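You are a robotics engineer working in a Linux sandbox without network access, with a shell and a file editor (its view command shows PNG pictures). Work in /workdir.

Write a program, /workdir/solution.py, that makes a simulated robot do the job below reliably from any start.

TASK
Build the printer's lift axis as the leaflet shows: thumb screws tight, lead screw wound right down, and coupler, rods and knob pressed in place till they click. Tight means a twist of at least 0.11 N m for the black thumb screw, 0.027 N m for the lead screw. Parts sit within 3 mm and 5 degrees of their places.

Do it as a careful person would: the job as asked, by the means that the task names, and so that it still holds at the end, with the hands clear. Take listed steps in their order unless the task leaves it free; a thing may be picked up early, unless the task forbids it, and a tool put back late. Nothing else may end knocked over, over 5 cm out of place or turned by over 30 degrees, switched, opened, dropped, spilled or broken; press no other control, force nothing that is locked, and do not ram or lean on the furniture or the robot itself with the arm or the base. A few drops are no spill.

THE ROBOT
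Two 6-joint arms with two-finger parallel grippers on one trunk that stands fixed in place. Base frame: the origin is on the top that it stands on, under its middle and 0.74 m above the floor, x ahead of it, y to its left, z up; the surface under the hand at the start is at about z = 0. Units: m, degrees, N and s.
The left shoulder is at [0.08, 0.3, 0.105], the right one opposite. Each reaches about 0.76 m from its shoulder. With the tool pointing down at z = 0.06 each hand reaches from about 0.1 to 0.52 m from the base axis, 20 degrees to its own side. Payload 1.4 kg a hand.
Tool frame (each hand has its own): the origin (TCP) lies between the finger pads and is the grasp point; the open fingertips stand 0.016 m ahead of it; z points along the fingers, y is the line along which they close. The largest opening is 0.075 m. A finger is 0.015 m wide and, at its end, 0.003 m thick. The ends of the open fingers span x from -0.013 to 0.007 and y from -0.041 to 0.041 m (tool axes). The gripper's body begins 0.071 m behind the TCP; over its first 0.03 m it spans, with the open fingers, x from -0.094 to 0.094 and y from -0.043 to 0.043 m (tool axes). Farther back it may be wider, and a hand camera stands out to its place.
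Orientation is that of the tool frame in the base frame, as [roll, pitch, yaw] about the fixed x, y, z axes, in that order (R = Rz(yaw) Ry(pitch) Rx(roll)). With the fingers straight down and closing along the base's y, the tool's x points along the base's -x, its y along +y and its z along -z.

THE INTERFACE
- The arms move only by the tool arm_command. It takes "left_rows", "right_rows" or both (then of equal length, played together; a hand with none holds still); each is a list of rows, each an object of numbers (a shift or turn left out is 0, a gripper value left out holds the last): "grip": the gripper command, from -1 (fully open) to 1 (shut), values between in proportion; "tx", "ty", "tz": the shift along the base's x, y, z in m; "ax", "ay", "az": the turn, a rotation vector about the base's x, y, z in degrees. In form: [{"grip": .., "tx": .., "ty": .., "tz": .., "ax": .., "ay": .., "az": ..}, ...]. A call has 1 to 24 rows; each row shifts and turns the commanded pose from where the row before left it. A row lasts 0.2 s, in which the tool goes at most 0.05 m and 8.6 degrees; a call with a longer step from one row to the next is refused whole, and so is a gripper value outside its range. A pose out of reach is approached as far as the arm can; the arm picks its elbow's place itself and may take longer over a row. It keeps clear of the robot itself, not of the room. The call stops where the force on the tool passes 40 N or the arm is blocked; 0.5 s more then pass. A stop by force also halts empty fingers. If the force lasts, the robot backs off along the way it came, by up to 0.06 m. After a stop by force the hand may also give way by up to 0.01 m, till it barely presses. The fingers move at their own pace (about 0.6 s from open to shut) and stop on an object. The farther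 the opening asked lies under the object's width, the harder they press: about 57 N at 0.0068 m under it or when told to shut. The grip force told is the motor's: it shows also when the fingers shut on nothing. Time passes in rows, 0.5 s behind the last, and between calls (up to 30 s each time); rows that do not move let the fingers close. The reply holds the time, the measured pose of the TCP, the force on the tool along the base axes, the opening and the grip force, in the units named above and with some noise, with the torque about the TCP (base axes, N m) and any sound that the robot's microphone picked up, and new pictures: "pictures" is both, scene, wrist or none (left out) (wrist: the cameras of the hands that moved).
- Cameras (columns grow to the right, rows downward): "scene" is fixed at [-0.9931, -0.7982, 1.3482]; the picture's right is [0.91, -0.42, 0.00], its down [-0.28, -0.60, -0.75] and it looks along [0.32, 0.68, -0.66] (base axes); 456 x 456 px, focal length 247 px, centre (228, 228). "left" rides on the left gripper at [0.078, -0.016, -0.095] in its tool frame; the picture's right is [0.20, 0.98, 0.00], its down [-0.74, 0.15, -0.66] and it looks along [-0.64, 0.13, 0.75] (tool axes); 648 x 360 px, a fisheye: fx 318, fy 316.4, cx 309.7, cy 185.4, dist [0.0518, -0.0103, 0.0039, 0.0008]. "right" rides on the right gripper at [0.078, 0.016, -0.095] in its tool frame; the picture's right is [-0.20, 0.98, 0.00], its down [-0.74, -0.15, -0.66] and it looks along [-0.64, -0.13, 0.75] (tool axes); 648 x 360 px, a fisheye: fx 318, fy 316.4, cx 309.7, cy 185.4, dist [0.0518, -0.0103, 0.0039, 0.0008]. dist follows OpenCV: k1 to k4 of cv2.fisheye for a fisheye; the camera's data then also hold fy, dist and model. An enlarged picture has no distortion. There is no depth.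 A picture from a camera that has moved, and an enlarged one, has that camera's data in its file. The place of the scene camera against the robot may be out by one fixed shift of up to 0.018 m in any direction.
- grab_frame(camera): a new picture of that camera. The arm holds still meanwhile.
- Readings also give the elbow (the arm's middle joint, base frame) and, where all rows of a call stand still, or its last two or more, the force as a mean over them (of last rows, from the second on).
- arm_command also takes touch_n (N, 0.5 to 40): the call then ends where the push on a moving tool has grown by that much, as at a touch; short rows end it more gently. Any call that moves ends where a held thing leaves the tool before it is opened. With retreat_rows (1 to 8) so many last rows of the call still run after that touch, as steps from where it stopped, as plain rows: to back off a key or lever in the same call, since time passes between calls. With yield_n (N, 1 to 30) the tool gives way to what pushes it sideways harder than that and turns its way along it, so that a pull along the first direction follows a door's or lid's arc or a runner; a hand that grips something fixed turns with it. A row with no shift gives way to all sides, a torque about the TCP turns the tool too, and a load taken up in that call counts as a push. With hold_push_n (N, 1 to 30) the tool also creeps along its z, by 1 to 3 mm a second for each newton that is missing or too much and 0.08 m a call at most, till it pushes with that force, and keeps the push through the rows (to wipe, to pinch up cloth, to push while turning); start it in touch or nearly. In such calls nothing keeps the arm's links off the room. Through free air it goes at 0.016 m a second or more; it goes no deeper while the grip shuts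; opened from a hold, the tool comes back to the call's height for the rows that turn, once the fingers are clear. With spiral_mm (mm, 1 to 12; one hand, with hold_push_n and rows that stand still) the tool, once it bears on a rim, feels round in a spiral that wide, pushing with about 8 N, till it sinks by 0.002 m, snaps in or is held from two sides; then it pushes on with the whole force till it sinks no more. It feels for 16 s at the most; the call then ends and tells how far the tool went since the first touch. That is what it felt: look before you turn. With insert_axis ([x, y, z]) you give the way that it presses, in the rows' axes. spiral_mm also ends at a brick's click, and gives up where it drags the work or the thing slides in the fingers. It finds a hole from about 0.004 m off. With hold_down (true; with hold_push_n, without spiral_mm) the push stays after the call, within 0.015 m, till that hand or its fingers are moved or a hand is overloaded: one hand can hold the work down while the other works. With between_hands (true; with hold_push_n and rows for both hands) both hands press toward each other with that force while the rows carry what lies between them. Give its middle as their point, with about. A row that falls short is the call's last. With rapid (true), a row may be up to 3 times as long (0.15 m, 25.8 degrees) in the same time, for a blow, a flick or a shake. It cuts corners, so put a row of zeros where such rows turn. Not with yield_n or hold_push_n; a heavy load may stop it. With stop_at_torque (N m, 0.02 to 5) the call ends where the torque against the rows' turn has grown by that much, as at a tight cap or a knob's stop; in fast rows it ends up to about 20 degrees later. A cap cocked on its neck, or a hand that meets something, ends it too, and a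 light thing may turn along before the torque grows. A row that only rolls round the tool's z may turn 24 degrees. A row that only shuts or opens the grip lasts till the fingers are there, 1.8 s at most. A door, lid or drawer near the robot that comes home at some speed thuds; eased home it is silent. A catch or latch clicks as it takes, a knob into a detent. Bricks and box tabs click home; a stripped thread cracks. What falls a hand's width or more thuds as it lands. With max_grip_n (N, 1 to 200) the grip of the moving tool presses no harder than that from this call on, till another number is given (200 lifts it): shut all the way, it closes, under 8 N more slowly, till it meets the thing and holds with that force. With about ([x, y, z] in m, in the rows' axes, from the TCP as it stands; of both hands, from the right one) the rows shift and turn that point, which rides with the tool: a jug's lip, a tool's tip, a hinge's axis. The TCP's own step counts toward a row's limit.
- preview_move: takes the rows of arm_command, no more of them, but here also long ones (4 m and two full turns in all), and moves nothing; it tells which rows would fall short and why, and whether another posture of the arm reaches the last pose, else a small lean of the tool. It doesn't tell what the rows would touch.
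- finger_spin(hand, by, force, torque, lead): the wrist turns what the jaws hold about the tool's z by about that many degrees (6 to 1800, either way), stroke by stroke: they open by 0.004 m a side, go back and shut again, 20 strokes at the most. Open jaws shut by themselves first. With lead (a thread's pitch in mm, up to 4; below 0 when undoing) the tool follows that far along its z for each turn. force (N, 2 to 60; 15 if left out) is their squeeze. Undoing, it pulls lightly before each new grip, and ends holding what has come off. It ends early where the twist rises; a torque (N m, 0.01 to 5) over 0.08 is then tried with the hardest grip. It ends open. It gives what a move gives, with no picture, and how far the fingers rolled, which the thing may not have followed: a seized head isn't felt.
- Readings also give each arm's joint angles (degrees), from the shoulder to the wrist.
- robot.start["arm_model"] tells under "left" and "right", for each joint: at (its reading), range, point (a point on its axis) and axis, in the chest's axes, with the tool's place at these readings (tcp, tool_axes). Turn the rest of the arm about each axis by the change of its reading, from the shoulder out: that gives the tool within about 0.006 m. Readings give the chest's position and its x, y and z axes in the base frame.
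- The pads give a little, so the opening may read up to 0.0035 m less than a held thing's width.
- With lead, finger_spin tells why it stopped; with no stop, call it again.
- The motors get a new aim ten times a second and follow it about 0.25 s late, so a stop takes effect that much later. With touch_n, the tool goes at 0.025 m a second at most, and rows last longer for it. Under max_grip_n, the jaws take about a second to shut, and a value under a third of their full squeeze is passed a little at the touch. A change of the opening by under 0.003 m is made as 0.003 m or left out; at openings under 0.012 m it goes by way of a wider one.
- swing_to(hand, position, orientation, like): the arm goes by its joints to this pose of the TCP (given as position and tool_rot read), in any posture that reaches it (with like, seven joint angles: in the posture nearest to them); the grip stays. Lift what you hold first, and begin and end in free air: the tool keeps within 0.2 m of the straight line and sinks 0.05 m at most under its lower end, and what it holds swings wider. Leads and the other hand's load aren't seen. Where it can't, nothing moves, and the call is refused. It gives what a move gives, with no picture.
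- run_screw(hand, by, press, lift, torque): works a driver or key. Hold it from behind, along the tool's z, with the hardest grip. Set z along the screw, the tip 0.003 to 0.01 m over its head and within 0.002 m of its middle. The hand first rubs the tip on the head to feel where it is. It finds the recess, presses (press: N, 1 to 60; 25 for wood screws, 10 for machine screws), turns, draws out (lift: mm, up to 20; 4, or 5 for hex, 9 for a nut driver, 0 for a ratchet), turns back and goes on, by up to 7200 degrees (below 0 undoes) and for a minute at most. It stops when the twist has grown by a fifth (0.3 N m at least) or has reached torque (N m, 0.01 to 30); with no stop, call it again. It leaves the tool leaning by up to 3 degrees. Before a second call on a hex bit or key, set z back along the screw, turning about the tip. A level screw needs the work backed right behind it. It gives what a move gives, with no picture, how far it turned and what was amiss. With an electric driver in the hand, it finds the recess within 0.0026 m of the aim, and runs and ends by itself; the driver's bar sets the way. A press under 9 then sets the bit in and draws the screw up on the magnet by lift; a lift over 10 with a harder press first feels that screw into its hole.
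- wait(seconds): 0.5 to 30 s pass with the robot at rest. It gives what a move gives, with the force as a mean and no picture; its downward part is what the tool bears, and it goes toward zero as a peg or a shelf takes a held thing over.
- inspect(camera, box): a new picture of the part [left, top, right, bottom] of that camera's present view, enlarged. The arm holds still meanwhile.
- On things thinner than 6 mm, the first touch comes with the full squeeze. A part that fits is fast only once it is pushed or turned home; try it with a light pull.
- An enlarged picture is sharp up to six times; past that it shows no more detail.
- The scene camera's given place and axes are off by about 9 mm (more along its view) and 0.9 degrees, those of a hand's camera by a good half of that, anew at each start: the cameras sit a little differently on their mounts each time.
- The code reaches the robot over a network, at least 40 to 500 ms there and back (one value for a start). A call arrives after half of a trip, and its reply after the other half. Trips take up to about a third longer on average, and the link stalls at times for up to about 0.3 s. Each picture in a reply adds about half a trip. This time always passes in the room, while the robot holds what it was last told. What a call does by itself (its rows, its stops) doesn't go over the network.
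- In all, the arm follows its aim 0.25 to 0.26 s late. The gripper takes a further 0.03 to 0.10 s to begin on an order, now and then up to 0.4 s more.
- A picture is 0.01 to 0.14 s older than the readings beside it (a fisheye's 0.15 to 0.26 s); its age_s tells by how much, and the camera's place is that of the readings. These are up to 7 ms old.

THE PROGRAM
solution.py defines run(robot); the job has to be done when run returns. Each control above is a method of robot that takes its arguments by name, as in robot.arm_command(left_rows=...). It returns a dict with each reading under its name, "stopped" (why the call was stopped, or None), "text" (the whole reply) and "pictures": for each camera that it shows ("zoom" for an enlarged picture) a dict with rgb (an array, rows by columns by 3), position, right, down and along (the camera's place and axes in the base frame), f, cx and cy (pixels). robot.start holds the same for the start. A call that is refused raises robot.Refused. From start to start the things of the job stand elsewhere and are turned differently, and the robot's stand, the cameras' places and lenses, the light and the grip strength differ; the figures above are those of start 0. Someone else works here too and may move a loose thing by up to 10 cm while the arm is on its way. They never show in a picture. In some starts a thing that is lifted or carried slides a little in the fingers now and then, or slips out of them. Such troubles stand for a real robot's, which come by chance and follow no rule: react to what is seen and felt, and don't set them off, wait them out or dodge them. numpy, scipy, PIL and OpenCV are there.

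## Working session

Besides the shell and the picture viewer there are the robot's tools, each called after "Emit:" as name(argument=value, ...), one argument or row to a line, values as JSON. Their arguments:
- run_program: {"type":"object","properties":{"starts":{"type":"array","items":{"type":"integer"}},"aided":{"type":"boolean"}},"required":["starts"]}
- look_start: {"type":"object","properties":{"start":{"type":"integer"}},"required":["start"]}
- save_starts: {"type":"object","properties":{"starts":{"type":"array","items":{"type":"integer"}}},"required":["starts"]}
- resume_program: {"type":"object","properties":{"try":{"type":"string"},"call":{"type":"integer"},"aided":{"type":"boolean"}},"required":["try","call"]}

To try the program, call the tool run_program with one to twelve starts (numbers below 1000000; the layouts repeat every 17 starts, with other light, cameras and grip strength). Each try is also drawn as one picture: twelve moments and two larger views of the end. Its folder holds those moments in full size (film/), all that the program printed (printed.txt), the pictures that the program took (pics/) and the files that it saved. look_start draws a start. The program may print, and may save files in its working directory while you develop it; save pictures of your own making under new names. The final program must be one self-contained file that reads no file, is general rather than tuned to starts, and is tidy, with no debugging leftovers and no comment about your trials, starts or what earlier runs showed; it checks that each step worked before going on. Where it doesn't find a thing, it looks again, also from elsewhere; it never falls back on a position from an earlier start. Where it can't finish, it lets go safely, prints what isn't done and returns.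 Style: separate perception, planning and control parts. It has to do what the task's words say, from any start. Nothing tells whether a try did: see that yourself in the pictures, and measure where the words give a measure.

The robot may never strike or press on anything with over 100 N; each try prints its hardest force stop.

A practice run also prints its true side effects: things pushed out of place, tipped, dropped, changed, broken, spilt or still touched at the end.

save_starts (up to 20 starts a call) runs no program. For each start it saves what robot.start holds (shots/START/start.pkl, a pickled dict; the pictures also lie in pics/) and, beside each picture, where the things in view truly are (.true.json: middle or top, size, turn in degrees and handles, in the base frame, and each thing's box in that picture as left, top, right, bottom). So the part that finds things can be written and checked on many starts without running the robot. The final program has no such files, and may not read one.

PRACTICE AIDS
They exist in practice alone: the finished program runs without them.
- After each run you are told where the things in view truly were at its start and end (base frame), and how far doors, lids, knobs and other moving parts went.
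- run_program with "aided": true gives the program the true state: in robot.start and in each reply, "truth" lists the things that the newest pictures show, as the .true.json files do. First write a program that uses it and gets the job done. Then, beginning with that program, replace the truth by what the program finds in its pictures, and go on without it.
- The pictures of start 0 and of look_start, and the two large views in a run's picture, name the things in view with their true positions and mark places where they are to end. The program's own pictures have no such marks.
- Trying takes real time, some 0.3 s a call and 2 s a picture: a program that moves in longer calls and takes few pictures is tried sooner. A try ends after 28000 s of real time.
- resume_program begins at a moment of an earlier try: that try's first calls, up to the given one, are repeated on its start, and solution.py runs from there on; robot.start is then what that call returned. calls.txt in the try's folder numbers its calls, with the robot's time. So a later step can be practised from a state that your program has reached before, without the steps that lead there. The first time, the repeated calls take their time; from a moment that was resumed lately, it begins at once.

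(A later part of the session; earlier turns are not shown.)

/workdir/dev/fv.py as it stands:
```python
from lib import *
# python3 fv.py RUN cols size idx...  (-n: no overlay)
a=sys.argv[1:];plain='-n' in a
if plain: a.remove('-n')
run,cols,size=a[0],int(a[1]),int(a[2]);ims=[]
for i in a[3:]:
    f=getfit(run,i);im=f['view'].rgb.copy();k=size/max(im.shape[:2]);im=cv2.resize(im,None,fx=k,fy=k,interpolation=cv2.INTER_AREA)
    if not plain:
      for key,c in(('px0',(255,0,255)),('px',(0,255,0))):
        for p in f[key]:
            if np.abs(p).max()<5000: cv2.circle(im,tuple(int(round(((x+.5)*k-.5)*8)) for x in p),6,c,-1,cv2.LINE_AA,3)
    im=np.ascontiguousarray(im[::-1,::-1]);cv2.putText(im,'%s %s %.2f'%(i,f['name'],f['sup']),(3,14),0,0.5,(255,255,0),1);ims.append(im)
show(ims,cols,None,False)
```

```bash
cd /workdir/dev; python3 hl.py 060 | cut -c1-150 | uniq -f1 -c | head -120
```

```text
      1 == 060_start120
      1 [657]  held rod 2 0.48 -> 0.51 [-3, 0, 0, 0, 1, 0]
      1 [1031] !! wind the lead screw down : the lead screw has stopped short of its place wind_down]
      2 [1078] !! fit the top block : Missing the top block is not where it was fit, fetch, take, grasp]
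      1 [1157]  held top block 0.29 -> 0.37 [1, 0, -1, 0, 0, 0]
      1 [1158] !! fit the top block : the top block has slid in the fingers put, lower, enter, look]
      1 [1161] !! fit the top block : there is no place to set the top block down recover, set_down]
      1 [1176]  held top block 0.43 -> 0.44 [0, 0, 1, 0, 0, 0]
      1 [1227] name=top block attempt=5 push=0.0 past=-0.6995 F=[
      1 [1277] !! fit the top block : the top block does not go in fit, put, lower, enter]
      1 [1334] name=top block attempt=5 push=0.0 past=-0.5705 F=[
      1 [1379] !! fit the top block : the top block does not go in fit, put, lower, enter]
      1 [1382] !! fit the top block : there is no place to set the top block down recover, set_down]
      1 [1442] name=top block attempt=5 push=0.0 past=-0.7172 F=[
      1 [1489] !! fit the top block : the top block does not go in fit, put, lower, enter]
      1 [1549] name=top block attempt=5 push=0.0 past=-0.6847 F=[
      1 [1600] !! fit the top block : the top block does not go in fit, put, lower, enter]
      1 [1603] !! fit the top block : there is no place to set the top block down recover, set_down]
      1 [1638]  held top block 0.45 -> 0.49 [1, 0, 0, 0, -1, 0]
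      1 [1661] name=top block attempt=5 push=0.0 past=-1.1989 F=[
      1 [1714] !! fit the top block : the top block does not go in fit, put, lower, enter]
      1 [1729]  held top block 0.36 -> 0.39 [-1, 0, -1, 0, 1, 1]
      1 [1774] name=top block attempt=5 push=0.0 past=-1.7018 F=[
      1 [1827] !! fit the top block : the top block does not go in fit, put, lower, enter]
      1 [1830] !! fit the top block : there is no place to set the top block down recover, set_down]
      1 [1900] name=top block attempt=5 push=0.0 past=-0.3437 F=[
      1 [1951] !! fit the top block : the top block does not go in fit, put, lower, enter]
      1 [1961 3259] END foot [0.179, 0.1] -90 | bushing 2 [0, 0, 0]/0 | lead screw [0, 0, 0]/0
      1 == 060_start121
      1 [588] !! fit the coupler : the coupler has slid in the fingers put, lower, enter, look]
      1 [602]  held coupler 0.78 -> 0.82 [0, 0, 0, 0, 3, 0]
      1 [616]  held coupler 0.79 -> 0.81 [0, 0, 1, 0, -1, 0]
      1 [775]  held sleeve 1 0.66 -> 0.67 [0, 0, 0, 0, 0, 0]
      1 [1131] !! wind the lead screw down : the lead screw has stopped short of its place wind_down]
      1 [1258 2186] END foot [0.227, -0.157] -141 | top block [0, 0, -1]/0 | knob [0, 0, 0]/0
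      1 == 060_start122
      1 [265]  held screw 2 0.65 -> 0.87 [-3, 0, 0, 0, -1, 0]
      1 [707] !! fit the sleeve 1 : the right arm stopped: stopped in row 3 (right hand): the held thing left the tool; the commanded pose is now  approach, t
      1 [1115 1806] END foot [0.283, -0.061] -79 | top block [0, 0, -1]/0 | knob [0, 0, 0]/0
      1 == 060_start123
      1 [299]  held screw 2 0.44 -> 0.86 [-6, 0, 7, 0, 13, 0]
      1 [300] !! fit the screw 2 : the screw 2 has slid in the fingers put, lower, enter, look]
      1 [710] !! fit the rod 1 : the rod 1 has slid down in the fingers fit, put, arrive]
      1 [718]  held rod 1 0.75 -> 0.76 [-1, 0, 1, 0, 1, -1]
      1 [721] review name=rod 1 pinch=[-0.0011 -0.      0.1413] tilt=20.8763 at=[ 0.361  -0.086   0.0061] hole=stand
      1 [746]  held rod 1 0.59 -> 0.6 [0, 0, 2, 0, 0, 0]
      1 [824]  held sleeve 1 0.66 -> 0.67 [0, 0, 2, 0, 0, 0]
      1 [1218] name=top block attempt=5 push=0.0 past=0.7677 F=[-
      1 [1330 2446] END foot [0.253, 0.02] -4 | top block [0, 1, -1]/0 | knob [0, 0, 0]/0
      1 == 060_start124
      1 [266]  held screw 2 0.85 -> 0.86 [-5, 0, 1, 0, 13, 0]
      1 [280] !! fit the screw 2 : the screw 2 has moved fit, fetch, take, grasp]
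      1 [1114] !! fit the knob : Missing the knob is not where it was fit, fetch, take, grasp]
      1 [1177 2039] END foot [0.306, -0.155] -95 | top block [-1, 0, -1]/0 | knob [-1, 0, 0]/0
      1 == 060_start125
      1 [1212 1996] END foot [0.185, -0.091] -55 | top block [0, 1, -1]/0 | knob [0, 1, 0]/0
      1 == 060_start126
      1 [214] !! fit the screw 1 : the right arm stopped: stopped in row 5 (right hand): the held thing left the tool; the commanded pose is now  ch, take, gl
      1 [247]  held screw 1 0.85 -> 0.86 [-1, -1, 0, -1, 2, 0]
      1 [280]  held screw 1 0.8 -> 0.87 [-6, 0, 0, 0, 12, -1]
      1 [281] !! fit the screw 1 : the screw 1 has slid in the fingers put, lower, enter, look]
      1 [1197 1967] END foot [0.176, -0.091] -69 | top block [0, 0, -1]/0 | knob [0, 0, 0]/0
      1 == 060_start127
      1 [1171]  held top block 0.5 -> 0.64 [-3, 0, -1, -1, -1, 0]
      1 [1249 1954] END foot [0.287, -0.013] -164 | top block [0, 0, -1]/0 | knob [0, 0, 0]/0
```

```bash
cd /workdir/dev; grep -n "" ../runs/060_start120/log.txt | sed -n '/STEP fit the top block/,$p' | grep -v "hunt" | cut -c1-175 | head -90
```

```text
500:[1073 2023] STEP fit the top block cpu 84 rss 510 foot [0.179, 0.1] -90 | bushing 2 [1, 0, 0]/0 | lead screw [0, 1, 0]/0
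501:[1073 2023] move name=top block hand=right cost=3.1148 tilt=32.0 pinch=[0.    0.    0.011] relay=False
502:[1077 2033] fit#279 right top block sup 0.00 n 223 surprise 0.2 BAD [-0.2 -0.  -0.   0.   0.  -0. ]
504:[1078 2033] fit#280 right top block sup 0.00 n 186 surprise 0.3 BAD [-0.6 -0.3 -0.   0.   0.  -0.5]
506:[1078 2033] fit#281 right top block sup 0.00 n 223 surprise 0.2 BAD [-0.2 -0.7  0.  -0.  -0.   0. ]
508:[1078 2033] fit#282 right top block sup 0.00 n 223 surprise 0.2 BAD [-0.2 -0.5  0.  -0.  -0.  -0.2]
509:[1078 2033] MISHAP Missing the top block is not where it was ['fit', 'fetch', 'take', 'grasp']
510:[1082 2039] fit#283 right top block sup 0.00 n 223 surprise 0.1 BAD [-0.1  0.1 -0.   0.   0.  -0.1]
512:[1083 2039] fit#284 right top block sup 0.02 n 224 surprise 0.2 BAD [ 0.6 -0.2  0.  -0.  -0.   0. ]
514:[1083 2039] fit#285 right top block sup 0.00 n 223 surprise 0.2 BAD [ 0.5  0.2  0.  -0.  -0.   0.1]
516:[1083 2039] fit#286 right top block sup 0.00 n 223 surprise 0.1 BAD [-0.2 -0.1 -0.  -0.   0.   0.4]
517:[1085 2045] fit#287 right top block sup 0.00 n 215 surprise 0.2 BAD [ 0.3 -0.   0.   0.  -0.   0. ]
519:[1086 2045] fit#288 right top block sup 0.00 n 216 surprise 0.6 BAD [-1.6  1.3 -0.   0.   0.  -0.1]
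521:[1086 2045] fit#289 right top block sup 0.00 n 216 surprise 0.0 BAD [-0.   0.1 -0.   0.   0.   0. ]
523:[1086 2045] fit#290 right top block sup 0.00 n 209 surprise 0.1 BAD [ 0.   0.1  0.   0.  -0.  -0.2]
524:[1097 2071] identify name=top block merits=[(0.62, 175, -17), (0.61, 0, -17), (0.59, 0, 163), (0.58, 172, 162)]
525:[1097 2071] fit#291 right top block sup 0.73 n 166 surprise 1.0  [-0.4 -0.5  1.4 -2.  -0.6 -0.2]
526:[1097 2071] roll name=top block way=None took=[]
527:[1097 2071] move name=top block hand=right cost=10.587 tilt=150.0 pinch=[-0.0025  0.      0.0052] relay=[0.325, 0.186, 0.058]
528:[1100 2082] fit#292 right top block sup 0.91 n 155 surprise 1.8  [-1.  -0.8 -1.4 -0.4 -0.5  0.3]
529:[1102 2084] fit#293 right top block sup 1.00 n 155 surprise 2.3  [ 0.2  0.1 -0.2  0.7 -0.1 -0.1]
530:[1107 2091] gripped name=top block w=0.0337 miss=[-0.2  0.4  0.6]
531:[1112 2103] fit#294 right top block sup 0.91 n 85 surprise 1.4  [-0.6  0.1  0.3  0.4  0.8  0. ]
532:[1113 2103] fit#295 right top block sup 0.92 n 85 surprise 0.8  [-0.2  0.1 -0.1  0.3  0.4  0. ]
533:[1113 2103] fit#296 right top block sup 0.91 n 85 surprise 0.7  [-0.2  0.2 -0.4  0.2  0.5 -0.1]
534:[1113 2103] fit#297 right top block sup 0.89 n 85 surprise 0.8  [-0.1  0.  -0.1  0.3  0.2  0.1]
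535:[1113 2103] held name=top block merits=[0.75 0.72 0.71 0.71] changes=[[-1, 0, 0, 0, 1, 0], [-1, 0, 0, 1, 1, 0], [-1, 0, 0, 1, 1, 0], [-1, 0, 0, 1, 1, 0]]
536:[1121 2115] SETTLE [[0.7, -0.0, 3.9], [0.3, 0.4, 1.9], [0.6, -0.3, 0.7], [-0.0, 0.9, 0.6], [-0.3, -1.9, -1.4], [1.4, 0.5, 0.3], [-0.7, -0.9, -1.3], [0.6, -0.5, -1.0]] dq [
537:[1123 2118] lowered name=top block height=-0.2445 floor=0.0 F=[ 0.6 -0.7  0.5] lat=[0.4 0.8]
538:[1125 2122] move name=top block hand=left cost=5.028 tilt=44.0 pinch=[0.     0.     0.0095] relay=False
539:[1129 2132] fit#298 left top block sup 0.23 n 223 surprise 1.7 BAD [ 0.2  0.3  2.7  2.4 -0.   0.1]
541:[1130 2132] fit#299 left top block sup 0.28 n 223 surprise 0.4 BAD [ 0.1  0.  -0.  -0.1 -0.   0. ]
543:[1130 2132] fit#300 left top block sup 0.27 n 223 surprise 0.4 BAD [ 0.1  0.  -0.   0.1 -0.   0. ]
545:[1130 2132] fit#301 left top block sup 0.28 n 223 surprise 0.4 BAD [ 0.1  0.  -0.   0.1 -0.   0. ]
546:[1130 2132] MISHAP Missing the top block is not where it was ['fit', 'fetch', 'take', 'grasp']
547:[1135 2142] fit#302 left top block sup 0.79 n 168 surprise 1.7  [-0.   0.8  2.2  3.1  0.1  0.1]
548:[1135 2142] move name=top block hand=left cost=5.9324 tilt=60.0 pinch=[0.     0.     0.0095] relay=False
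549:[1138 2147] fit#303 left top block sup 0.84 n 44 surprise 1.0  [-0.2 -0.6  0.4 -0.9  0.  -0. ]
550:[1140 2149] fit#304 left top block sup 0.88 n 103 surprise 2.0  [ 0.4 -0.1  0.4 -0.1 -0.2  0.1]
551:[1142 2153] gripped name=top block w=0.0334 miss=[ 0.  -0.7 -0.7]
552:[1148 2172] fit#305 left rod 1 sup 0.99 n 46 surprise 1.1  [ 0.8 -0.8 -0.3 -0.  -0.   0.3]
553:[1149 2172] fit#306 right rod 1 sup 0.97 n 47 surprise 0.9  [-0.7 -0.2  0.4 -0.   0.1 -0.1]
554:[1150 2172] fit#307 left rod 2 sup 1.00 n 40 surprise 2.1  [-1.   0.3 -0.3 -0.1 -0.  -0.3]
555:[1151 2172] fit#308 right rod 2 sup 0.97 n 81 surprise 1.6  [ 0.6 -0.8  0.1  0.   0.1 -0. ]
556:[1152 2172] fit#309 left lead screw sup 0.92 n 44 surprise 1.0  [-0.  -0.4 -0.1 -0.  -0.1 -0. ]
557:[1153 2172] fit#310 right lead screw sup 0.91 n 38 surprise 0.5  [ 0.  -0.1 -0.  -0.1  0.   0. ]
558:[1154 2172] fit#311 left top block sup 0.35 n 96 surprise 1.4 BAD [ 0.4 -0.1 -1.  -0.1  0.1  0.1]
559:[1155 2172] fit#312 right top block sup 0.48 n 152 surprise 1.0 BAD [-0.1  0.2 -0.6 -0.   0.6 -0. ]
560:[1157 2172] fit#313 left top block sup 0.86 n 43 surprise 0.3  [-0.2 -0.   0.2  0.  -0.2  0. ]
561:[1157 2172] fit#314 right top block sup 0.50 n 155 surprise 2.0  [-0.5 -0.5 -0.1  0.1  0.6 -0.4]
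562:[1157 2172] fit#315 left top block sup 0.35 n 96 surprise 0.8  [-0.2  0.1 -1.1 -0.1  1.4  0. ]
563:[1157 2172] fit#316 right top block sup 0.48 n 155 surprise 1.8  [0.1 0.4 0.3 0.1 0.1 0.5]
564:[1157 2172] fit#317 left top block sup 0.35 n 97 surprise 0.1  [-0. -0. -0. -0. -0.  0.]
565:[1157 2172] fit#318 right top block sup 0.48 n 154 surprise 0.8  [-0.1 -0.   0.3  0.1  0.1  0.1]
566:[1157 2172] fit#319 right top block sup 0.59 n 150 surprise 1.2  [ 0.   0.2 -0.1  0.3 -0.1 -0.4]
567:[1157 2172] fit#320 left top block sup 0.02 n 101 surprise 0.7 BAD [-0.4  0.   0.1 -0.   0.1 -0. ]
568:[1157 2172] fit#321 right top block sup 0.58 n 150 surprise 1.6  [-0.2  0.3 -0.1  0.3 -0.2 -0.5]
569:[1157 2172] fit#322 left top block sup 0.02 n 100 surprise 0.9 BAD [-0.4  0.   0.2 -0.   0.1 -0. ]
570:[1157 2172] fit#323 right top block sup 0.58 n 150 surprise 1.6  [-0.5  0.4 -0.3  0.3 -0.2 -0.5]
571:[1157 2172] fit#324 left top block sup 0.00 n 99 surprise 0.2 BAD [-0.1  0.  -0.1 -0.   0.  -0. ]
572:[1157 2172] held name=top block merits=[0.29 0.37 0.37 0.37 0.29 0.29 0.29] changes=[[0, 0, 0, 0, 0, 0], [1, 0, -1, 0, 0, 0], [0, 0, -1, 0, 0, 0], [0, 0, -1, 0, 0, 0], [1,
573:[1158 2180] MISHAP Setback the top block has slid in the fingers ['fit', 'put', 'lower', 'enter', 'look']
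574:[1161 2184] MISHAP Setback there is no place to set the top block down ['recover', 'set_down']
575:[1167 2193] fit#325 left rod 1 sup 0.94 n 56 surprise 1.6  [-0.5 -0.3  0.3 -0.1  0.  -0.2]
576:[1168 2193] fit#326 right rod 1 sup 0.90 n 98 surprise 1.3  [ 0.7 -0.1 -0.1  0.1  0.   0.1]
577:[1169 2193] fit#327 left rod 2 sup 1.00 n 42 surprise 0.8  [-0.2  0.4  0.1 -0.  -0.   0.1]
578:[1170 2193] fit#328 right rod 2 sup 0.93 n 102 surprise 1.0  [ 0.  -0.2  0.1  0.   0.1 -0. ]
579:[1171 2193] fit#329 left lead screw sup 0.92 n 44 surprise 0.6  [-0.  -0.1 -0.  -0.1 -0.1 -0. ]
580:[1172 2193] fit#330 right lead screw sup 0.89 n 76 surprise 0.9  [-0.   0.1 -0.1  0.1 -0.1 -0. ]
581:[1173 2193] fit#331 left top block sup 0.33 n 95 surprise 0.5 BAD [-0.1  0.  -0.1 -0.1 -0.  -0. ]
582:[1174 2193] fit#332 right top block sup 0.54 n 160 surprise 1.3 BAD [ 0.2  0.3  0.3  0.2 -0.3 -0.1]
583:[1176 2193] fit#333 left top block sup 0.32 n 97 surprise 0.8  [ 0.   0.1  0.5 -0.1 -0.2 -0.1]
584:[1176 2193] fit#334 right top block sup 0.30 n 158 surprise 2.6 BAD [ 1.   0.4  0.6 -0.1 -0.1 -0.2]
585:[1176 2193] fit#335 left top block sup 0.35 n 96 surprise 0.5  [ 0.1  0.1  0.  -0.1  0.   0. ]
586:[1176 2193] fit#336 right top block sup 0.54 n 161 surprise 1.9  [-0.4 -0.1  0.5  0.1 -0.2  0. ]
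587:[1176 2193] fit#337 left top block sup 0.34 n 96 surprise 0.7  [ 0.3  0.   0.9 -0.1 -0.9 -0. ]
588:[1176 2193] fit#338 right top block sup 0.40 n 162 surprise 1.9  [ 0.6  0.2  0.4  0.1 -0.3 -0.2]
589:[1176 2193] fit#339 right top block sup 0.61 n 161 surprise 0.7  [-0.2  0.2 -0.1  0.1 -0.  -0.1]
590:[1176 2193] fit#340 left top block sup 0.30 n 94 surprise 2.5 BAD [ 0.8 -0.4  0.2 -0.2  0.1  0.1]
591:[1176 2193] fit#341 right top block sup 0.62 n 161 surprise 1.0  [-0.2  0.3 -0.1  0.2 -0.  -0. ]
592:[1176 2193] fit#342 left top block sup 0.32 n 93 surprise 1.8  [ 0.5 -0.3  0.1 -0.1  0.1  0.1]
593:[1176 2193] fit#343 right top block sup 0.62 n 160 surprise 1.0  [-0.2  0.3 -0.1  0.2 -0.  -0. ]
594:[1176 2193] fit#344 left top block sup 0.33 n 93 surprise 1.4  [ 0.4 -0.2  0.1 -0.2  0.1  0.1]
595:[1176 2193] held name=top block merits=[0.43 0.14 0.38 0.34 0.39 0.44 0.44] changes=[[0, 0, 0, 0, 0, 0], [-1, 0, 0, 0, 0, 0], [0, 0, 0, 0, 0, 0], [1, 1, 0, 0, 0, 0], [0, 1
596:[1180 2206] enter name=top block attempt=0 push=0.0 past=4.116 F=[1.1 1.  0. ]
597:[1185 2213] enter name=top block attempt=0 push=0.0 past=-0.6098 F=[-0.3  1.3  4.3]
598:[1187 2215] fit#345 left rod 1 sup 0.89 n 68 surprise 1.4  [ 0.4 -1.2 -0.2  0.  -0.1  0.1]
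599:[1188 2215] fit#346 right rod 1 sup 0.82 n 29 surprise 2.1  [-0.6  0.8 -0.  -0.1 -0.1 -0.3]
600:[1189 2215] fit#347 left rod 2 sup 0.95 n 44 surprise 1.7  [-0.2  0.4 -0.3  0.1 -0.   0.1]
601:[1190 2215] fit#348 right rod 2 sup 0.90 n 51 surprise 1.3  [ 0.6 -0.3 -0.   0.   0.   0.2]
```

```bash
cd /workdir/dev; python3 fv.py 060_start120 3 420 291 292 302 303 311 312; sed -n '/^SHAPES/,/^def symmetry_of/p' src/b_tparts.py; sed -n '/^def resting_poses/,$p' src/b_tparts.py
```

```text
SHAPES = {
    'foot': [Solid(octagon(150, 86, 6), 2, 8, 'dark', bevel=0.7),
             Solid(octagon(116, 54.2, 8), 8, 28, 'teal', bevel=0.7,
                   holes=[octagon(42.7, 42.7, 3.5), disc(10.1, ROD_X), disc(10.1, -ROD_X)]),
             *(Solid(disc(14, 0, y), 8, 45.4, 'teal', holes=[disc(5.6, 0, y)], bevel=0.7) for y in (POST_Y, -POST_Y))],
    'motor': [Solid(octagon(42, 42, 4), 0, 8.5, 'alloy'), Solid(octagon(41.8, 41.8, 6), 8.5, 29.6, 'dark'),
              Solid(octagon(42, 42, 4), 29.6, 38, 'alloy',
                    holes=[disc(3, x, y) for x in (-15.5, 15.5) for y in (-15.5, 15.5)]),
              Solid(disc(22.3), 38, 40, 'alloy'), Solid(disc(5), 40, 60, 'steel')],
    'strap': [Solid(octagon(78, 34, 7), 0, 8.2, 'orange', bevel=0.7,
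                    holes=[disc(22.4), disc(5.2, POST_Y), disc(5.2, -POST_Y)])],
    'screw': [Solid(disc(4.8), 0, 16, 'steel'), Solid(disc(9.8), 16, 21, 'dark'), Solid(disc(16.4), 21, 32, 'dark')],
    'coupler': [Solid(disc(19), 0, 25, 'blue', bevel=0.8, holes=[disc(8.8)], under=[disc(5.6)])],
    'rod': [Solid(disc(10), 0, 159, 'steel', bevel=0.1), Solid(disc(10.05), 159, 167.8, 'dark', bevel=0.1),
            Solid(disc(9.95), 167.8, 168.8, 'steel', bevel=0.1), Solid(disc(7.6), 168.8, 170, 'steel', bevel=0.1)],
    'sleeve': [Solid(disc(20), 0, 60, 'white', holes=[disc(11.8)], under=[disc(11.8)])],
    'carriage': [bar('orange', 0, 16, [disc(14.9, ROD_X), disc(14.9, -ROD_X)]),
                 Solid(disc(21.5), 16, 20.2, 'gold', holes=[disc(10.3)])],
    'bushing': [Solid(disc(14.8), 0, 15, 'gold'), Solid(disc(21), 15, 24, 'gold', holes=[disc(11.7)])],
    'lead screw': [Solid(disc(8), 0, 135, 'steel')],
    'top block': [bar('teal', 0, 18), Solid(disc(22), 18, 19, 'steel', holes=[disc(8.5)])],
    'knob': [Solid(disc(25.2), 0, 17, 'red', under=[disc(9)])],
    'stand': [Solid(octagon(220, 42, 4), 0, 4.5, 'slate'),
              Solid(octagon(196, 25, 4), 4.5, 25.5, 'slate',
                    holes=[disc(11.5, 84), disc(11.5, 42), disc(9.3), disc(5.4, -42), disc(5.4, -84)])],
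}


def kind_of(name):
    return name.rstrip(' 12')


def shape_of(name):
    return SHAPES[kind_of(name)]


def bounds(solids):
    """Lowest and highest corner of the box round the solids."""
    corners = np.vstack([np.c_[s.outline, np.full(len(s.outline), z)] for s in solids for z in (s.z0, s.z1)])
    return corners.min(0), corners.max(0)


def middle_of(name):
    return sum(bounds(shape_of(name))) / 2


def corners_of(solids):
    return np.array(list(itertools.product(*np.array(bounds(solids)).T)))


class Block:
    """A box or an upright cylinder (in its own frame) that the arms keep clear of."""

    def __init__(self, pose, half, is_round=False):
        self.pose, self.half, self.is_round = pose, np.array(half, float), is_round
        self.extent = np.abs(pose[:3, :3]) @ self.half

    def distance(self, points):
        over = np.abs((points - self.pose[:3, 3]) @ self.pose[:3, :3])
        if self.is_round:
            over = np.c_[np.hypot(over[:, 0], over[:, 1]) - self.half[0], over[:, 2] - self.half[2]]
        else:
            over -= self.half
        return np.sqrt((np.maximum(over, 0) ** 2).sum(1)) + np.minimum(over.max(1), 0)


def blocks_of(name, pose):
    found = []
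    for solid in shape_of(name):
        low, high = bounds([solid])
        found.append(Block(pose @ shift(*(low + high) / 2), (high - low) / 2, solid.circle is not None))
    return found


def part_balls(name):
    """Balls (x, y, z, radius) that fill a part."""
    balls = []
    for solid in shape_of(name):
        low, high = bounds([solid])
        radius = float(np.clip((high - low).min() / 2, 0.004, 0.011))
        spans = [np.linspace(a + radius, b - radius, 1 + int((b - a) / radius / 2)) if b - a > 2.4 * radius
                 else [(a + b) / 2] for a, b in zip(low, high)]
        balls += [(*centre, radius) for centre in itertools.product(*spans)]
    return np.array(balls)


SYMMETRY = {'foot': 2, 'motor': 4, 'strap': 2, 'carriage': 2, 'top block': 2, 'stand': 2}


def symmetry_of(name):
def resting_poses(name):
    """The ways a part can rest on the table, as frames from the spot under its heart; upright first."""
    if symmetry_of(name):
        return [np.eye(4)] + [laid_down(name, turn(*tumble)) for tumble in TUMBLES.get(name, ())]
    profile = np.array([(side * s.circle[2], z) for s in shape_of(name) for side in (-1, 1) for z in (s.z0, s.z1)])
    hull, poses = ConvexHull(profile), []
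    for (out, up, offset), (a, b) in zip(hull.equations, hull.simplices):
        if out > -1e-6 and norm(profile[a] - profile[b]) > max(0.008, 0.3 * -offset, 0.1 * np.ptp(profile[:, 1])):
            T = shift(z=-offset) @ turn(Y, np.degrees(np.arctan2(out, -up)))
            poses.append(moved(T, -apply(T, heart_of(name)) * [1, 1, 0]))
    return [T for T in sorted(poses, key=lean_of) if lean_of(T) < 150 or kind_of(name) != 'sleeve']
```

View /tmp/a.png

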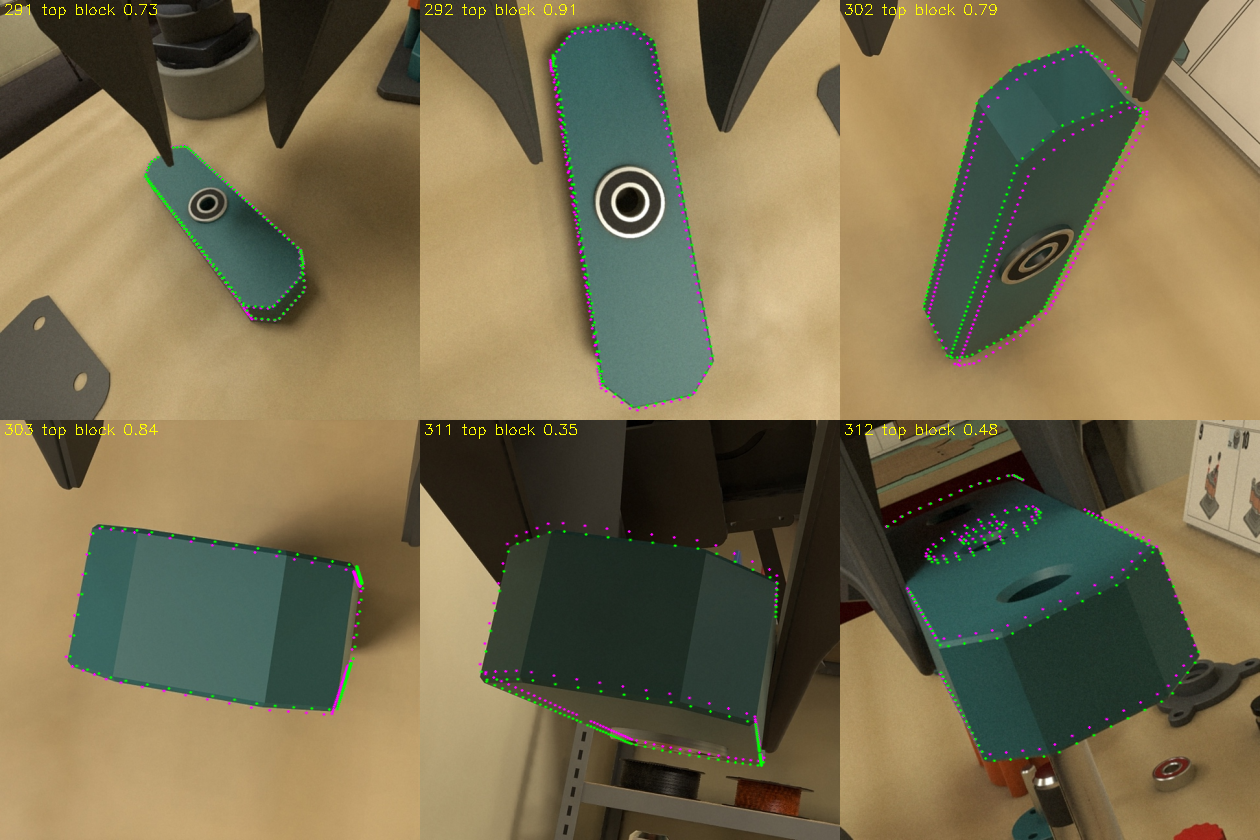

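```bash
cd /workdir/dev; cat src/f_eyes.py
```

```text
def picture_pose(picture):
    axes = np.array([picture['right'], picture['down'], picture['along']], float).T
    return frame(Rotation.from_matrix(axes).as_matrix(), picture['position'])


def table_tint(rgb):
    """The tones of the table's wood under a camera's colour cast."""
    tones = tones_of(cv2.blur(rgb, (5, 5)))[::4, ::4].reshape(-1, 3)
    wood = (tones[:, 0] > 0.05) & (tones[:, 0] < 0.45) & (tones[:, 1] < -0.25) & (tones[:, 1] > -0.8) & (tones[:, 2] > 3.8)
    return np.median(tones[wood, :2], 0) if wood.sum() > 50 else np.array([0.22, -0.45])


# A finger's silhouette as its camera sees it: ends (x, y from the pad, z) in mm, side, samples.
FINGER_EDGES = [((4.9, 3.12, 15.1), (4.9, 7.54, -9.3), 1, 18), ((4.9, 7.54, -9.3), (4.9, 23.6, -47.7), 1, 26),
                ((4.9, 23.6, -47.7), (4.9, 23.4, -56.0), 1, 4), ((3.9, 0, 16.6), (-7.1, 0, 16.6), -1, 8),
                ((-7.1, 0, 16.6), (-36.4, 1.7, -14.4), -1, 22), ((-36.4, 1.7, -14.4), (-57.5, 3.0, -39.4), -1, 12)]


def finger_outline(opening, T):
    points, tangents, inside_first = [], [], []
    for side in (1, -1):
        for *ends, outward, count in FINGER_EDGES:
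            a, b = ((np.array(end) * MM + [0, opening / 2, 0]) * [1, side, 1] for end in ends)
            p, t = along_line(a, b, norm(b - a) / count)
            across = np.cross(apply(T, p), t @ T[:3, :3].T) @ T[:3, :3]
            points.append(p)
            tangents.append(t)
            inside_first.append(across[:, 1] * side * outward > 0)
    first = np.concatenate(inside_first)
    return Outline(np.vstack(points), np.vstack(tangents), np.where(first, 'dark', ''),
                   np.where(first, '', 'dark'), np.zeros(len(first)), np.ones(len(first)))


class Shot:
    """A wide picture with the readings of both arms at that time."""

    def __init__(self, hand, view, belief, link):
        self.hand, self.view = hand, view
        self.readings = {side: (belief.reading[side].copy(), belief.play[side].copy(), link.opening(side)) for side in HANDS}


def ring_strengths(view, face, radii):
    """How plain an edge runs round the middle of a flat face, at each of these radii."""
    around, across = np.radians(np.arange(0, 360, 6)), np.arange(-0.6, 0.61, 0.15) * MM
    radius = np.add.outer(radii, across).reshape(-1, 1)
    points = np.stack(np.broadcast_arrays(radius * np.cos(around), radius * np.sin(around), 0.0), -1)
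    light = np.log(view.sample(view.project(apply(face, points))) + 12).reshape(len(radii), len(across), -1, 3)
    return np.percentile(np.linalg.norm(light[:, 4:] - light[:, :-4], axis=-1).max(1), 40, axis=1)


def shaft_light(view, pose, heights, bodies):
    """The brightness of a rod or the lead screw in stripes (rows) at these heights along it, and where it can be seen."""
    around = np.radians(heading(inverse(pose)[:3, 3]) + np.arange(-50, 51, 10))[:, None]
    points = apply(pose, np.stack(np.broadcast_arrays(3.8 * MM * np.cos(around), 3.8 * MM * np.sin(around), heights), -1))
    pixels = view.project(points)
    seen = trace(bodies, unit(points.reshape(-1, 3)))[0].reshape(points.shape[:2]) > np.linalg.norm(points, axis=-1) - 0.002
    return np.log(view.sample(pixels).mean(-1) + 10), seen & view.holds(pixels)


def ripple_strengths(heights, light, seen):
    """How plain the ripple of the lead screw's thread is at these heights along it; NaN where it is hidden."""
    window = (int(round(RIPPLE / (heights[1] - heights[0]))), 1)
    wave = light * np.exp(2j * np.pi * heights / RIPPLE)
    strength = np.hypot(*(cv2.blur(cv2.blur(part, window), window) for part in (wave.real.copy(), wave.imag.copy())))
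    seen = cv2.erode(seen.astype(np.uint8), np.ones((3, 2 * window[0])))
    return np.where(seen.sum(0) > 2, (strength * seen).sum(0) / np.maximum(seen.sum(0), 1), np.nan)


LEAST_SAMPLES = 18


class Eyes:
    """Takes pictures with the hands' cameras and measures things in them."""

    def __init__(self, link, belief):
        self.link, self.belief = link, belief
        self.tint, self.lens = {}, {}
        for hand in HANDS:
            picture = link.robot.start['pictures'][hand]
            self.tint[hand] = table_tint(picture['rgb'])
            self.lens[hand] = View(picture, self.tint[hand])
            mount = inverse(link.read_pose(hand)) @ picture_pose(picture)
            belief.put(camera_of(hand), hand, mount, spread(4, 0.45))
            belief.constrain('base', hand, link.read_pose(hand), np.linalg.inv(spread(9, 90)))

    def wide(self, hand):
        return View(self.link.picture(hand), self.tint[hand])

    def shot(self, hand):
        return Shot(hand, self.wide(hand), self.belief, self.link)

    def close(self, hand, points):
        """An enlarged picture that holds these points of the camera's frame, or None."""
        lens = self.lens[hand]
        pixels = lens.project(points)
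        low, high = pixels.min(0) - 4, pixels.max(0) + 4
        grow = np.maximum(0, np.maximum(54, 0.7 * (high - low).max()) - (high - low)) / 2
        low, high = np.maximum(low - grow, 0), np.minimum(high + grow, [lens.width, lens.height])
        if (high - low).min() < 20 or (points[:, 2] < 0.02).all():
            return None
        return View(self.link.picture(hand, [int(v) for v in (*low, *high)]), self.tint[hand])

    def surroundings(self, hand, name):
        """The other parts near a part, and the fingers, in a camera's frame."""
        to_camera = inverse(self.belief.pose(camera_of(hand)))
        centre = apply(to_camera @ self.belief.pose(name), middle_of(name))
        reach = norm(np.subtract(*bounds(shape_of(name)))) / 2
        others = []
        for other in self.belief.parts():
            if other != name:
                T = to_camera @ self.belief.pose(other)
                at = apply(T, middle_of(other))
                apart = norm(at - unit(centre) * np.clip(at @ unit(centre), 0, norm(centre) + 0.1))
                if apart < reach + norm(np.subtract(*bounds(shape_of(other)))) / 2:
                    others.append((shape_of(other), T))
        return others, [(finger_bodies(self.link.opening(h)), to_camera @ self.belief.pose(h)) for h in HANDS]

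    def outliner(self, hand, name):
        solids, around = shape_of(name), self.surroundings(hand, name)
        spacing = np.clip(norm(np.subtract(*bounds(solids))) / 45, 0.001, 0.0035)
        return lambda T: visible_outline(solids, T, spacing, *around)

    def fit(self, hand, name, view, outline_at, least_support):
        guess, J, prior = self.belief.relative(camera_of(hand), name)
        prior = 1.004 * prior + spread(0.08, 0.06)
        fit = self.fitted(hand, name, view, outline_at, guess, prior)
        twist = to_twist(inverse(guess) @ fit.pose)
        surprise = float(np.sqrt(twist @ np.linalg.solve(prior, twist)))
        if kind_of(name) == 'screw' and self.belief.parent[name] == 'base':
            least_support = max(least_support, 0.66)
        good = fit.support >= least_support and surprise < 7 if fit.samples >= LEAST_SAMPLES else None
        TRACE('fit', hand=hand, name=name, view=view, outline_at=outline_at, guess=guess, prior=prior, fit=fit, surprise=surprise, good=good)
        if good:
            cap = np.linalg.solve(np.eye(6) + fit.information @ (0.004 * prior), fit.information)
            self.belief.absorb(J, prior, twist, cap)
        return good

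    def framed(self, hand, name, points=None):
        """An enlarged picture of the place where a part, or these points of it, should be."""
        T, _, covariance = self.belief.relative(camera_of(hand), name)
        margin = min(0.04, 0.004 + 2 * np.sqrt(np.trace(covariance[:3, :3]) / 2))
        points = corners_of(shape_of(name)) if points is None else points
        return self.close(hand, (apply(T, points)[:, None] + margin * np.vstack([np.eye(3), -np.eye(3)])).reshape(-1, 3))

    def measure(self, hand, name, view=None, least_support=0.45):
        """Looks at a part where it should be; tells whether it is there, or None if that place is hidden."""
        outline_at, T = self.outliner(hand, name), self.belief.relative(camera_of(hand), name)[0]
        outline = outline_at(T)
        in_view = edge_motion(view or self.lens[hand], outline, T)[3]
        if in_view.sum() < LEAST_SAMPLES:
            return None
        view = view or self.framed(hand, name, outline.points[in_view])
        return view and self.fit(hand, name, view, outline_at, least_support)

    def track(self, hands, name, doubts):
        """Measures a part that may have moved by one of these growing amounts."""
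        self.belief.loosen(name, doubts[0])
        results = [self.measure(hand, name) for hand in hands]
        if True in results or False not in results:
            return True in results or None
        return any(self.hunt(hands, name, doubt) for doubt in doubts[1:])

    def guesses(self, hands, name, doubt):
        """Pictures of all the room that a doubt leaves a part, and changes of its pose that suit one of them, best first."""
        before = self.belief.snapshot()
        self.belief.loosen(name, doubt)
        views = [(hand, self.framed(hand, name), self.outliner(hand, name)) for hand in hands]
        views = [view for view in views if view[1]]
        self.belief.go_back(before)
        sizes, axes = np.linalg.eigh(doubt)
        draws = np.random.default_rng(0).standard_normal((30, 6)) * np.linspace(0, 1.3, 30)[:, None] ** 0.5
        trials = []
        for draw, (hand, view, outline_at) in zip(draws, itertools.cycle(views)):
            pose = self.belief.relative(camera_of(hand), name)[0]
            fit = self.trial(hand, name, view, outline_at, from_twist(axes @ (np.sqrt(np.abs(sizes)) * draw)), doubt / 4)
            trials.append((fit.merit(), inverse(pose) @ fit.pose, hand))
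        return views, sorted(trials, key=lambda trial: -trial[0])

    def remeasure(self, name, change, doubt, views, first, least_support):
        """Changes a part's pose in the belief and measures it from there in each view, that of one hand first."""
        self.belief.reframe(name, change)
        self.belief.loosen(name, doubt)
        return [self.measure(hand, name, view, least_support) for hand, view, _ in sorted(views, key=lambda view: view[0] != first)]

    def hunt(self, hands, name, doubt):
        """Fits a part from many poses within a doubt, in all the cameras, and keeps the best."""
        views, trials = self.guesses(hands, name, doubt)
        for merit, change, first in trials[:3]:
            TRACE('hunt', name=name, merit=merit, change=(to_twist(change) * [1e3, 1e3, 1e3, 57.3, 57.3, 57.3]).round(1))
            before = self.belief.snapshot()
            results = self.remeasure(name, change, doubt / 4, views, first, 0.5)
            if merit > 0.5 and True in results and (False not in results or merit > 0.65):
                return True
            self.belief.go_back(before)
        return False

    def track_held(self, hands, name, doubts, wary):
        """Measures a part that may have slid in the fingers by a little or by much; tells whether its pose is sure."""
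        self.belief.loosen(name, doubts[0])
        before, held = self.belief.snapshot(), self.belief.local[name]
        results = [self.measure(hand, name, least_support=0.38 if is_long(name) and self.belief.parent[name] == hand else 0.55)
                   for hand in hands]
        change = inverse(held) @ self.belief.local[name]
        if False not in results and not wary and norm(change[:3, 3]) < 0.003 and lean_of(change) < 2 and not self.slippage(name):
            return True
        outcomes = [self.belief.snapshot()]
        self.belief.go_back(before)
        views, trials = self.guesses(hands, name, doubts[1])
        for hand, _, _ in views:
            for _, change, _ in [trial for trial in trials if trial[2] == hand][:3]:
                before = self.belief.snapshot()
                self.remeasure(name, change, doubts[1] / 9, views, hand, 0.3)
                outcomes.append(self.belief.snapshot())
                self.belief.go_back(before)
        merits = []
        for outcome in outcomes:
            self.belief.go_back(outcome)
            merits.append(self.agreement(name, views) - 0.04 * bool(merits))
        TRACE('held', name=name, merits=np.round(merits, 2), changes=[(to_twist(inverse(held) @ o['local'][name]) * [1e3, 1e3, 1e3, 57.3, 57.3, 57.3]).round().astype(int).tolist() for o in outcomes])
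        self.belief.go_back(outcomes[int(np.argmax(merits))])
        slipped = self.slippage(name)
        if slipped:
            return all(self.remeasure(name, shift(z=-slipped), doubts[1] / 9, [(hand, None, None) for hand in hands], hands[0], 0.4))
        return max(merits) > 0.4

    def slippage(self, name):
        """How much lower than the belief has it a long part hangs in the fingers; 0 if that is little."""
        hand = self.belief.parent[name]
        if name == 'lead screw':
            drop = -(self.thread_rise(hand, name, -0.062, 0.02) or 0.0)
            return drop * (abs(drop) > 0.0035)
        view = is_long(name) and self.framed(hand, name)
        if not view:
            return 0.0
        outline_at, pinch = self.outliner(hand, name), apply(inverse(self.belief.local[name]), PINCH)
        drops = np.arange(-0.012, top_of(name)[2] - pinch[2] + 0.003, 0.003)
        fits = [self.trial(hand, name, view, outline_at, shift(z=-drop), spread([0.3, 0.3, 1.5], [0.2, 1, 0.1], pinch + drop * Z), 0.0)
                for drop in drops]
        found = np.array([(fit.support - 0.4) * fit.samples for fit in fits])
        TRACE('slippage', name=name, found=found.round().astype(int).tolist())
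        return drops[found.argmax()] * (found.max() > found[np.abs(drops) < 0.004].max(initial=-99) + 5)

    def agreement(self, name, views):
        """How well a part's believed pose suits all these views together."""
        fits = [self.trial(hand, name, view, outline_at, np.eye(4), spread(0.1, 0.1), 0.0) for hand, view, outline_at in views]
        return sum(fit.support * fit.samples for fit in fits) / (15 + sum(fit.samples for fit in fits))

    def trial(self, hand, name, view, outline_at, change, doubt, unsure=1.0):
        """Fits a part as if it stood changed from where the belief has it, and leaves the belief as it is."""
        pose, _, covariance = self.belief.relative(camera_of(hand), name)
        return self.fitted(hand, name, view, outline_at, pose @ change, unsure * carried(inverse(change), covariance) + doubt)

    def fitted(self, hand, name, view, outline_at, guess, prior):
        """A fit of a part's edges; that of a loose screw, which is easily mistaken, counts less if it reaches into another part."""
        fit = fit_edges(view, outline_at, guess, prior, roughness_of(name))
        if kind_of(name) == 'screw' and self.belief.parent[name] == 'base':
            balls = part_balls(name)
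            centres = apply(self.belief.pose(camera_of(hand)) @ fit.pose, balls[:, :3])
            if any((block.distance(centres) - balls[:, 3]).min() < -0.0035 for block in self.belief.blocks(name)):
                fit.support *= 0.6
        return fit

    def identify(self, hand, name, rests, least_support):
        """Finds in which of some ways a part rests, where the belief holds only the spot under its heart."""
        spot, reach = self.belief.relative(camera_of(hand), name)[0], reach_of(name) + 0.008
        tallest = max(apply(rest, corners_of(shape_of(name)))[:, 2].max() for rest in rests)
        view = self.close(hand, apply(spot, np.array(list(itertools.product((-1, 1), (-1, 1), (0, 1)))) * [reach, reach, tallest]))
        if view is None:
            return False
        outline_at = self.outliner(hand, name)
        trials = self.resting_trials(hand, name, view, outline_at, rests, [(0, 0)])
        if 0.2 < trials[0][0] < 0.85 and reach < 0.04:
            trials += self.resting_trials(hand, name, view, outline_at, rests, np.array([(9, 0), (-9, 0), (0, 9), (0, -9)]) * MM)
            trials.sort(key=lambda trial: -trial[0])
        if 0.2 < trials[0][0] < 0.65 and len(rests) > 1:
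            trials += self.leaning_trials(hand, name, view, outline_at, [change for _, change, _ in trials[:5]])
        TRACE('identify', name=name, merits=sorted([(round(t[0], 2), round(lean_of(t[1])), round(yaw_of(t[1]))) for t in trials])[::-1][:4])
        merit, change, doubt = max(trials, key=lambda trial: trial[0])
        self.belief.reframe(name, change)
        self.belief.loosen(name, doubt)
        return merit > least_support - 0.15 and self.measure(hand, name, view, least_support)

    def resting_trials(self, hand, name, view, outline_at, rests, offsets):
        """Fits of a part in these ways of resting, begun so far from its spot: merit, pose and doubt, best first."""
        spot, trials = self.belief.relative(camera_of(hand), name)[0], []
        for rest, offset in itertools.product(rests, offsets):
            yaws = yaws_of(name, rest, 30)
            doubt = carried(inverse(rest), spread(0.1, [0.1, 0.1, 13 if len(yaws) > 1 else 0.1]))
            doubt += spread(0.1, [0.1, 2 * is_lying(rest) + 0.1, 0.1], heart_of(name))
            for yaw in yaws:
                fit = self.trial(hand, name, view, outline_at, on_table(*offset, yaw) @ rest, doubt)
                found = inverse(spot) @ fit.pose
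                place = apply(found, heart_of(name))[:2] * any(offset)
                turned = yaw_of(found @ inverse(rest)) if len(yaws) > 1 else 0.0
                trials.append((fit.merit() - 0.06 * (lean_of(rest) > 150), on_table(*place, turned) @ rest, doubt / 3))
        return sorted(trials, key=lambda trial: -trial[0])

    def leaning_trials(self, hand, name, view, outline_at, changes):
        """Fits of a part that may be propped up on something, near these ways of resting."""
        spot, heart, trials = self.belief.relative(camera_of(hand), name)[0], shift(*heart_of(name)), []
        for change, tip in itertools.product(changes, ((X, 14), (X, -14), (Y, 14), (Y, -14))):
            guess = shift(z=0.004) @ change @ heart @ frame(change[:3, :3].T @ turn(*tip)[:3, :3] @ change[:3, :3]) @ inverse(heart)
            fit = self.trial(hand, name, view, outline_at, guess, spread(3, 8, heart_of(name)))
            if fit.merit() > 0.62:
                trials.append((fit.merit() - 0.12, inverse(spot) @ fit.pose, spread(2, 3, heart_of(name))))
        return trials

    def orient_stand(self, hand, view, holes):
        """Turns the stand in the belief so that its wide holes lie at the end where the rods are."""
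        stand, fingers = self.belief.relative(camera_of(hand), 'stand')[0], self.surroundings(hand, 'stand')[1]
        outline_at = lambda T: visible_outline(shape_of('rod'), T, 0.003, [(shape_of('stand'), stand)], fingers)
        ways = [np.eye(4), turn(Z, 180)]
        fits = [[fit_edges(view, outline_at, stand @ way @ hole, LOOSE_IN_HOLE) for hole in holes] for way in ways]
        TRACE('orient', merits=[[(round(fit.support, 2), fit.samples) for fit in these] for these in fits])
        self.belief.reframe('stand', ways[int(np.argmax([sum((fit.support - 0.35) * fit.samples for fit in these) for these in fits]))])

    def read_bore(self, hand, name):
        """Looks into an end of the coupler: whether its wide bore is at the upper end of its frame; None if unclear."""
        pose, length = self.belief.relative(camera_of(hand), name)[0], top_of(name)[2]
        eye = inverse(pose)[:3, 3]
        face = pose @ shift(z=length * (eye[2] > 0))
        view = abs(unit(inverse(face)[:3, 3])[2]) > 0.3 and self.framed(hand, name)
        if not view:
            return None
        narrow, wide = ring_strengths(view, face, np.array([3.5, 5.0]) * MM)
        TRACE('bore', narrow=narrow, wide=wide, angle=angle_between(inverse(face)[:3, 3], Z))
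        if max(narrow, wide) < 0.17 or 0.45 < wide / narrow < 0.8:
            return None
        return bool((wide > 0.6 * narrow) == (eye[2] > 0))

    def read_shaft(self, hand, name, heights):
        """The light on a long part at heights along it and where it can be seen, or None."""
        view, (others, fingers) = self.framed(hand, name, np.outer(heights[::50], Z)), self.surroundings(hand, name)
        return view and shaft_light(view, self.belief.relative(camera_of(hand), name)[0], heights, others + fingers)

    def read_thread(self, hand, name, heights):
        shaft = self.read_shaft(hand, name, heights)
        return shaft and ripple_strengths(heights, *shaft)

    def band_is_high(self, hand, name):
        """Whether a rod's dark band lies at the upper end of its frame; None if unclear."""
        shaft = self.read_shaft(hand, name, np.arange(0, top_of(name)[2], 0.0002))
        if shaft is None:
            return None
        light = np.where(shaft[1].mean(0) > 0.7, np.percentile(shaft[0], 85, axis=0), np.nan)
        stretches = np.lib.stride_tricks.sliding_window_view(light, 20).max(1) - np.nanmedian(np.r_[light, 4.0])
        low, high = stretches[:60].min(), stretches[-60:].min()
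        TRACE('band', low=low, high=high)
        return bool(high == np.fmin(low, high)) if np.fmin(low, high) < -0.6 and not abs(low - high) < 0.4 else None

    def thread_rise(self, hand, name, least, most):
        """How much higher the lead screw's thread ends than the belief has it; None if that can't be seen."""
        rises = np.arange(least, most, 0.0001)
        strength = self.read_thread(hand, name, THREAD_END + rises)
        if strength is None or np.isfinite(strength).sum() < 200:
            return None
        level = 0.35 * np.nanpercentile(strength, 88)
        end = int(np.cumsum(np.nan_to_num(np.clip(strength / level - 1, -1, 1))).argmax())
        below, above = strength[max(0, end - 60):end - 10], strength[end + 15:end + 65]
        TRACE('thread', rise=rises[end] * 1e3, level=level, below=below.sum() / 50, above=above.sum() / 50)
        return rises[end] if len(below) == len(above) == 50 and below.mean() > 3 * above.mean() else None

    def thread_is_low(self, hand, name):
        """Whether the lead screw's thread lies at the lower end of its frame; None if unclear."""
        strength = self.read_thread(hand, name, np.arange(0, top_of(name)[2], 0.0001))
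        low, high = (np.nan, np.nan) if strength is None else (strength[50:350].mean(), strength[-350:-50].mean())
        return bool(low > high) if max(low, high) > 2.5 * min(low, high) else None

    def ends_as_thought(self, hand, name):
        return {'coupler': self.read_bore, 'rod': self.band_is_high, 'lead screw': self.thread_is_low}[kind_of(name)](hand, name)

    def teal_patches(self, hand, view):
        """Rays to the teal patches of a wide picture that are as large as the foot, largest first."""
        teal = likeness('teal', view.tones(cv2.blur(view.smooth, (3, 3)))) > 0.5
        _, _, stats, centres = cv2.connectedComponentsWithStats(teal.astype(np.uint8))
        camera, rays = self.belief.pose(camera_of(hand)), view.rays(centres[1:])
        falling = -rays @ camera[2, :3]
        distances = (camera[2, 3] - 0.02) / np.maximum(falling, 1e-3)
        areas = stats[1:, 4] * (distances / view.focal[0]) ** 2 * (falling > 0.5)
        return [rays[i] * distances[i] for i in np.argsort(-areas)[:2] if 0.003 < areas[i] < 0.02]

    def spot_foot(self, hand, view):
        """Finds the foot in a wide picture while the arm's errors are not yet known."""
        camera = camera_of(hand)
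        for patch in self.teal_patches(hand, view):
            before, new = self.belief.snapshot(), 'foot' not in self.belief.local
            if new:
                self.belief.put('foot', 'base', shift(*apply(self.belief.pose(camera), patch)[:2]), spread([80, 80, 0.1], 0.05))
            T = self.belief.relative(camera, 'foot')[0]
            sight, miss = unit(patch @ T[:3, :3]), unit(patch) * norm(apply(T, 0.02 * Z)) - apply(T, 0.02 * Z)
            if norm(miss) < 0.09:
                across = np.zeros((6, 6))
                across[:3, :3] = (np.eye(3) - np.outer(sight, sight)) / 0.005 ** 2
                self.belief.constrain(camera, 'foot', moved(T, miss), across)
                if self.identify(hand, 'foot', [np.eye(4)], 0.62) if new else self.measure(hand, 'foot', least_support=0.62):
                    return True
            self.belief.go_back(before)
        return False

    def measure_fingers(self, hand):
        opening = self.link.opening(hand)
        T = inverse(self.belief.local[camera_of(hand)])
        view = self.close(hand, apply(T, finger_outline(opening, T).points * [1, 1.15, 1] + [0, 0, 0.006]))
        return self.fit(hand, hand, view, lambda T: finger_outline(opening, T), 0.5)
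```

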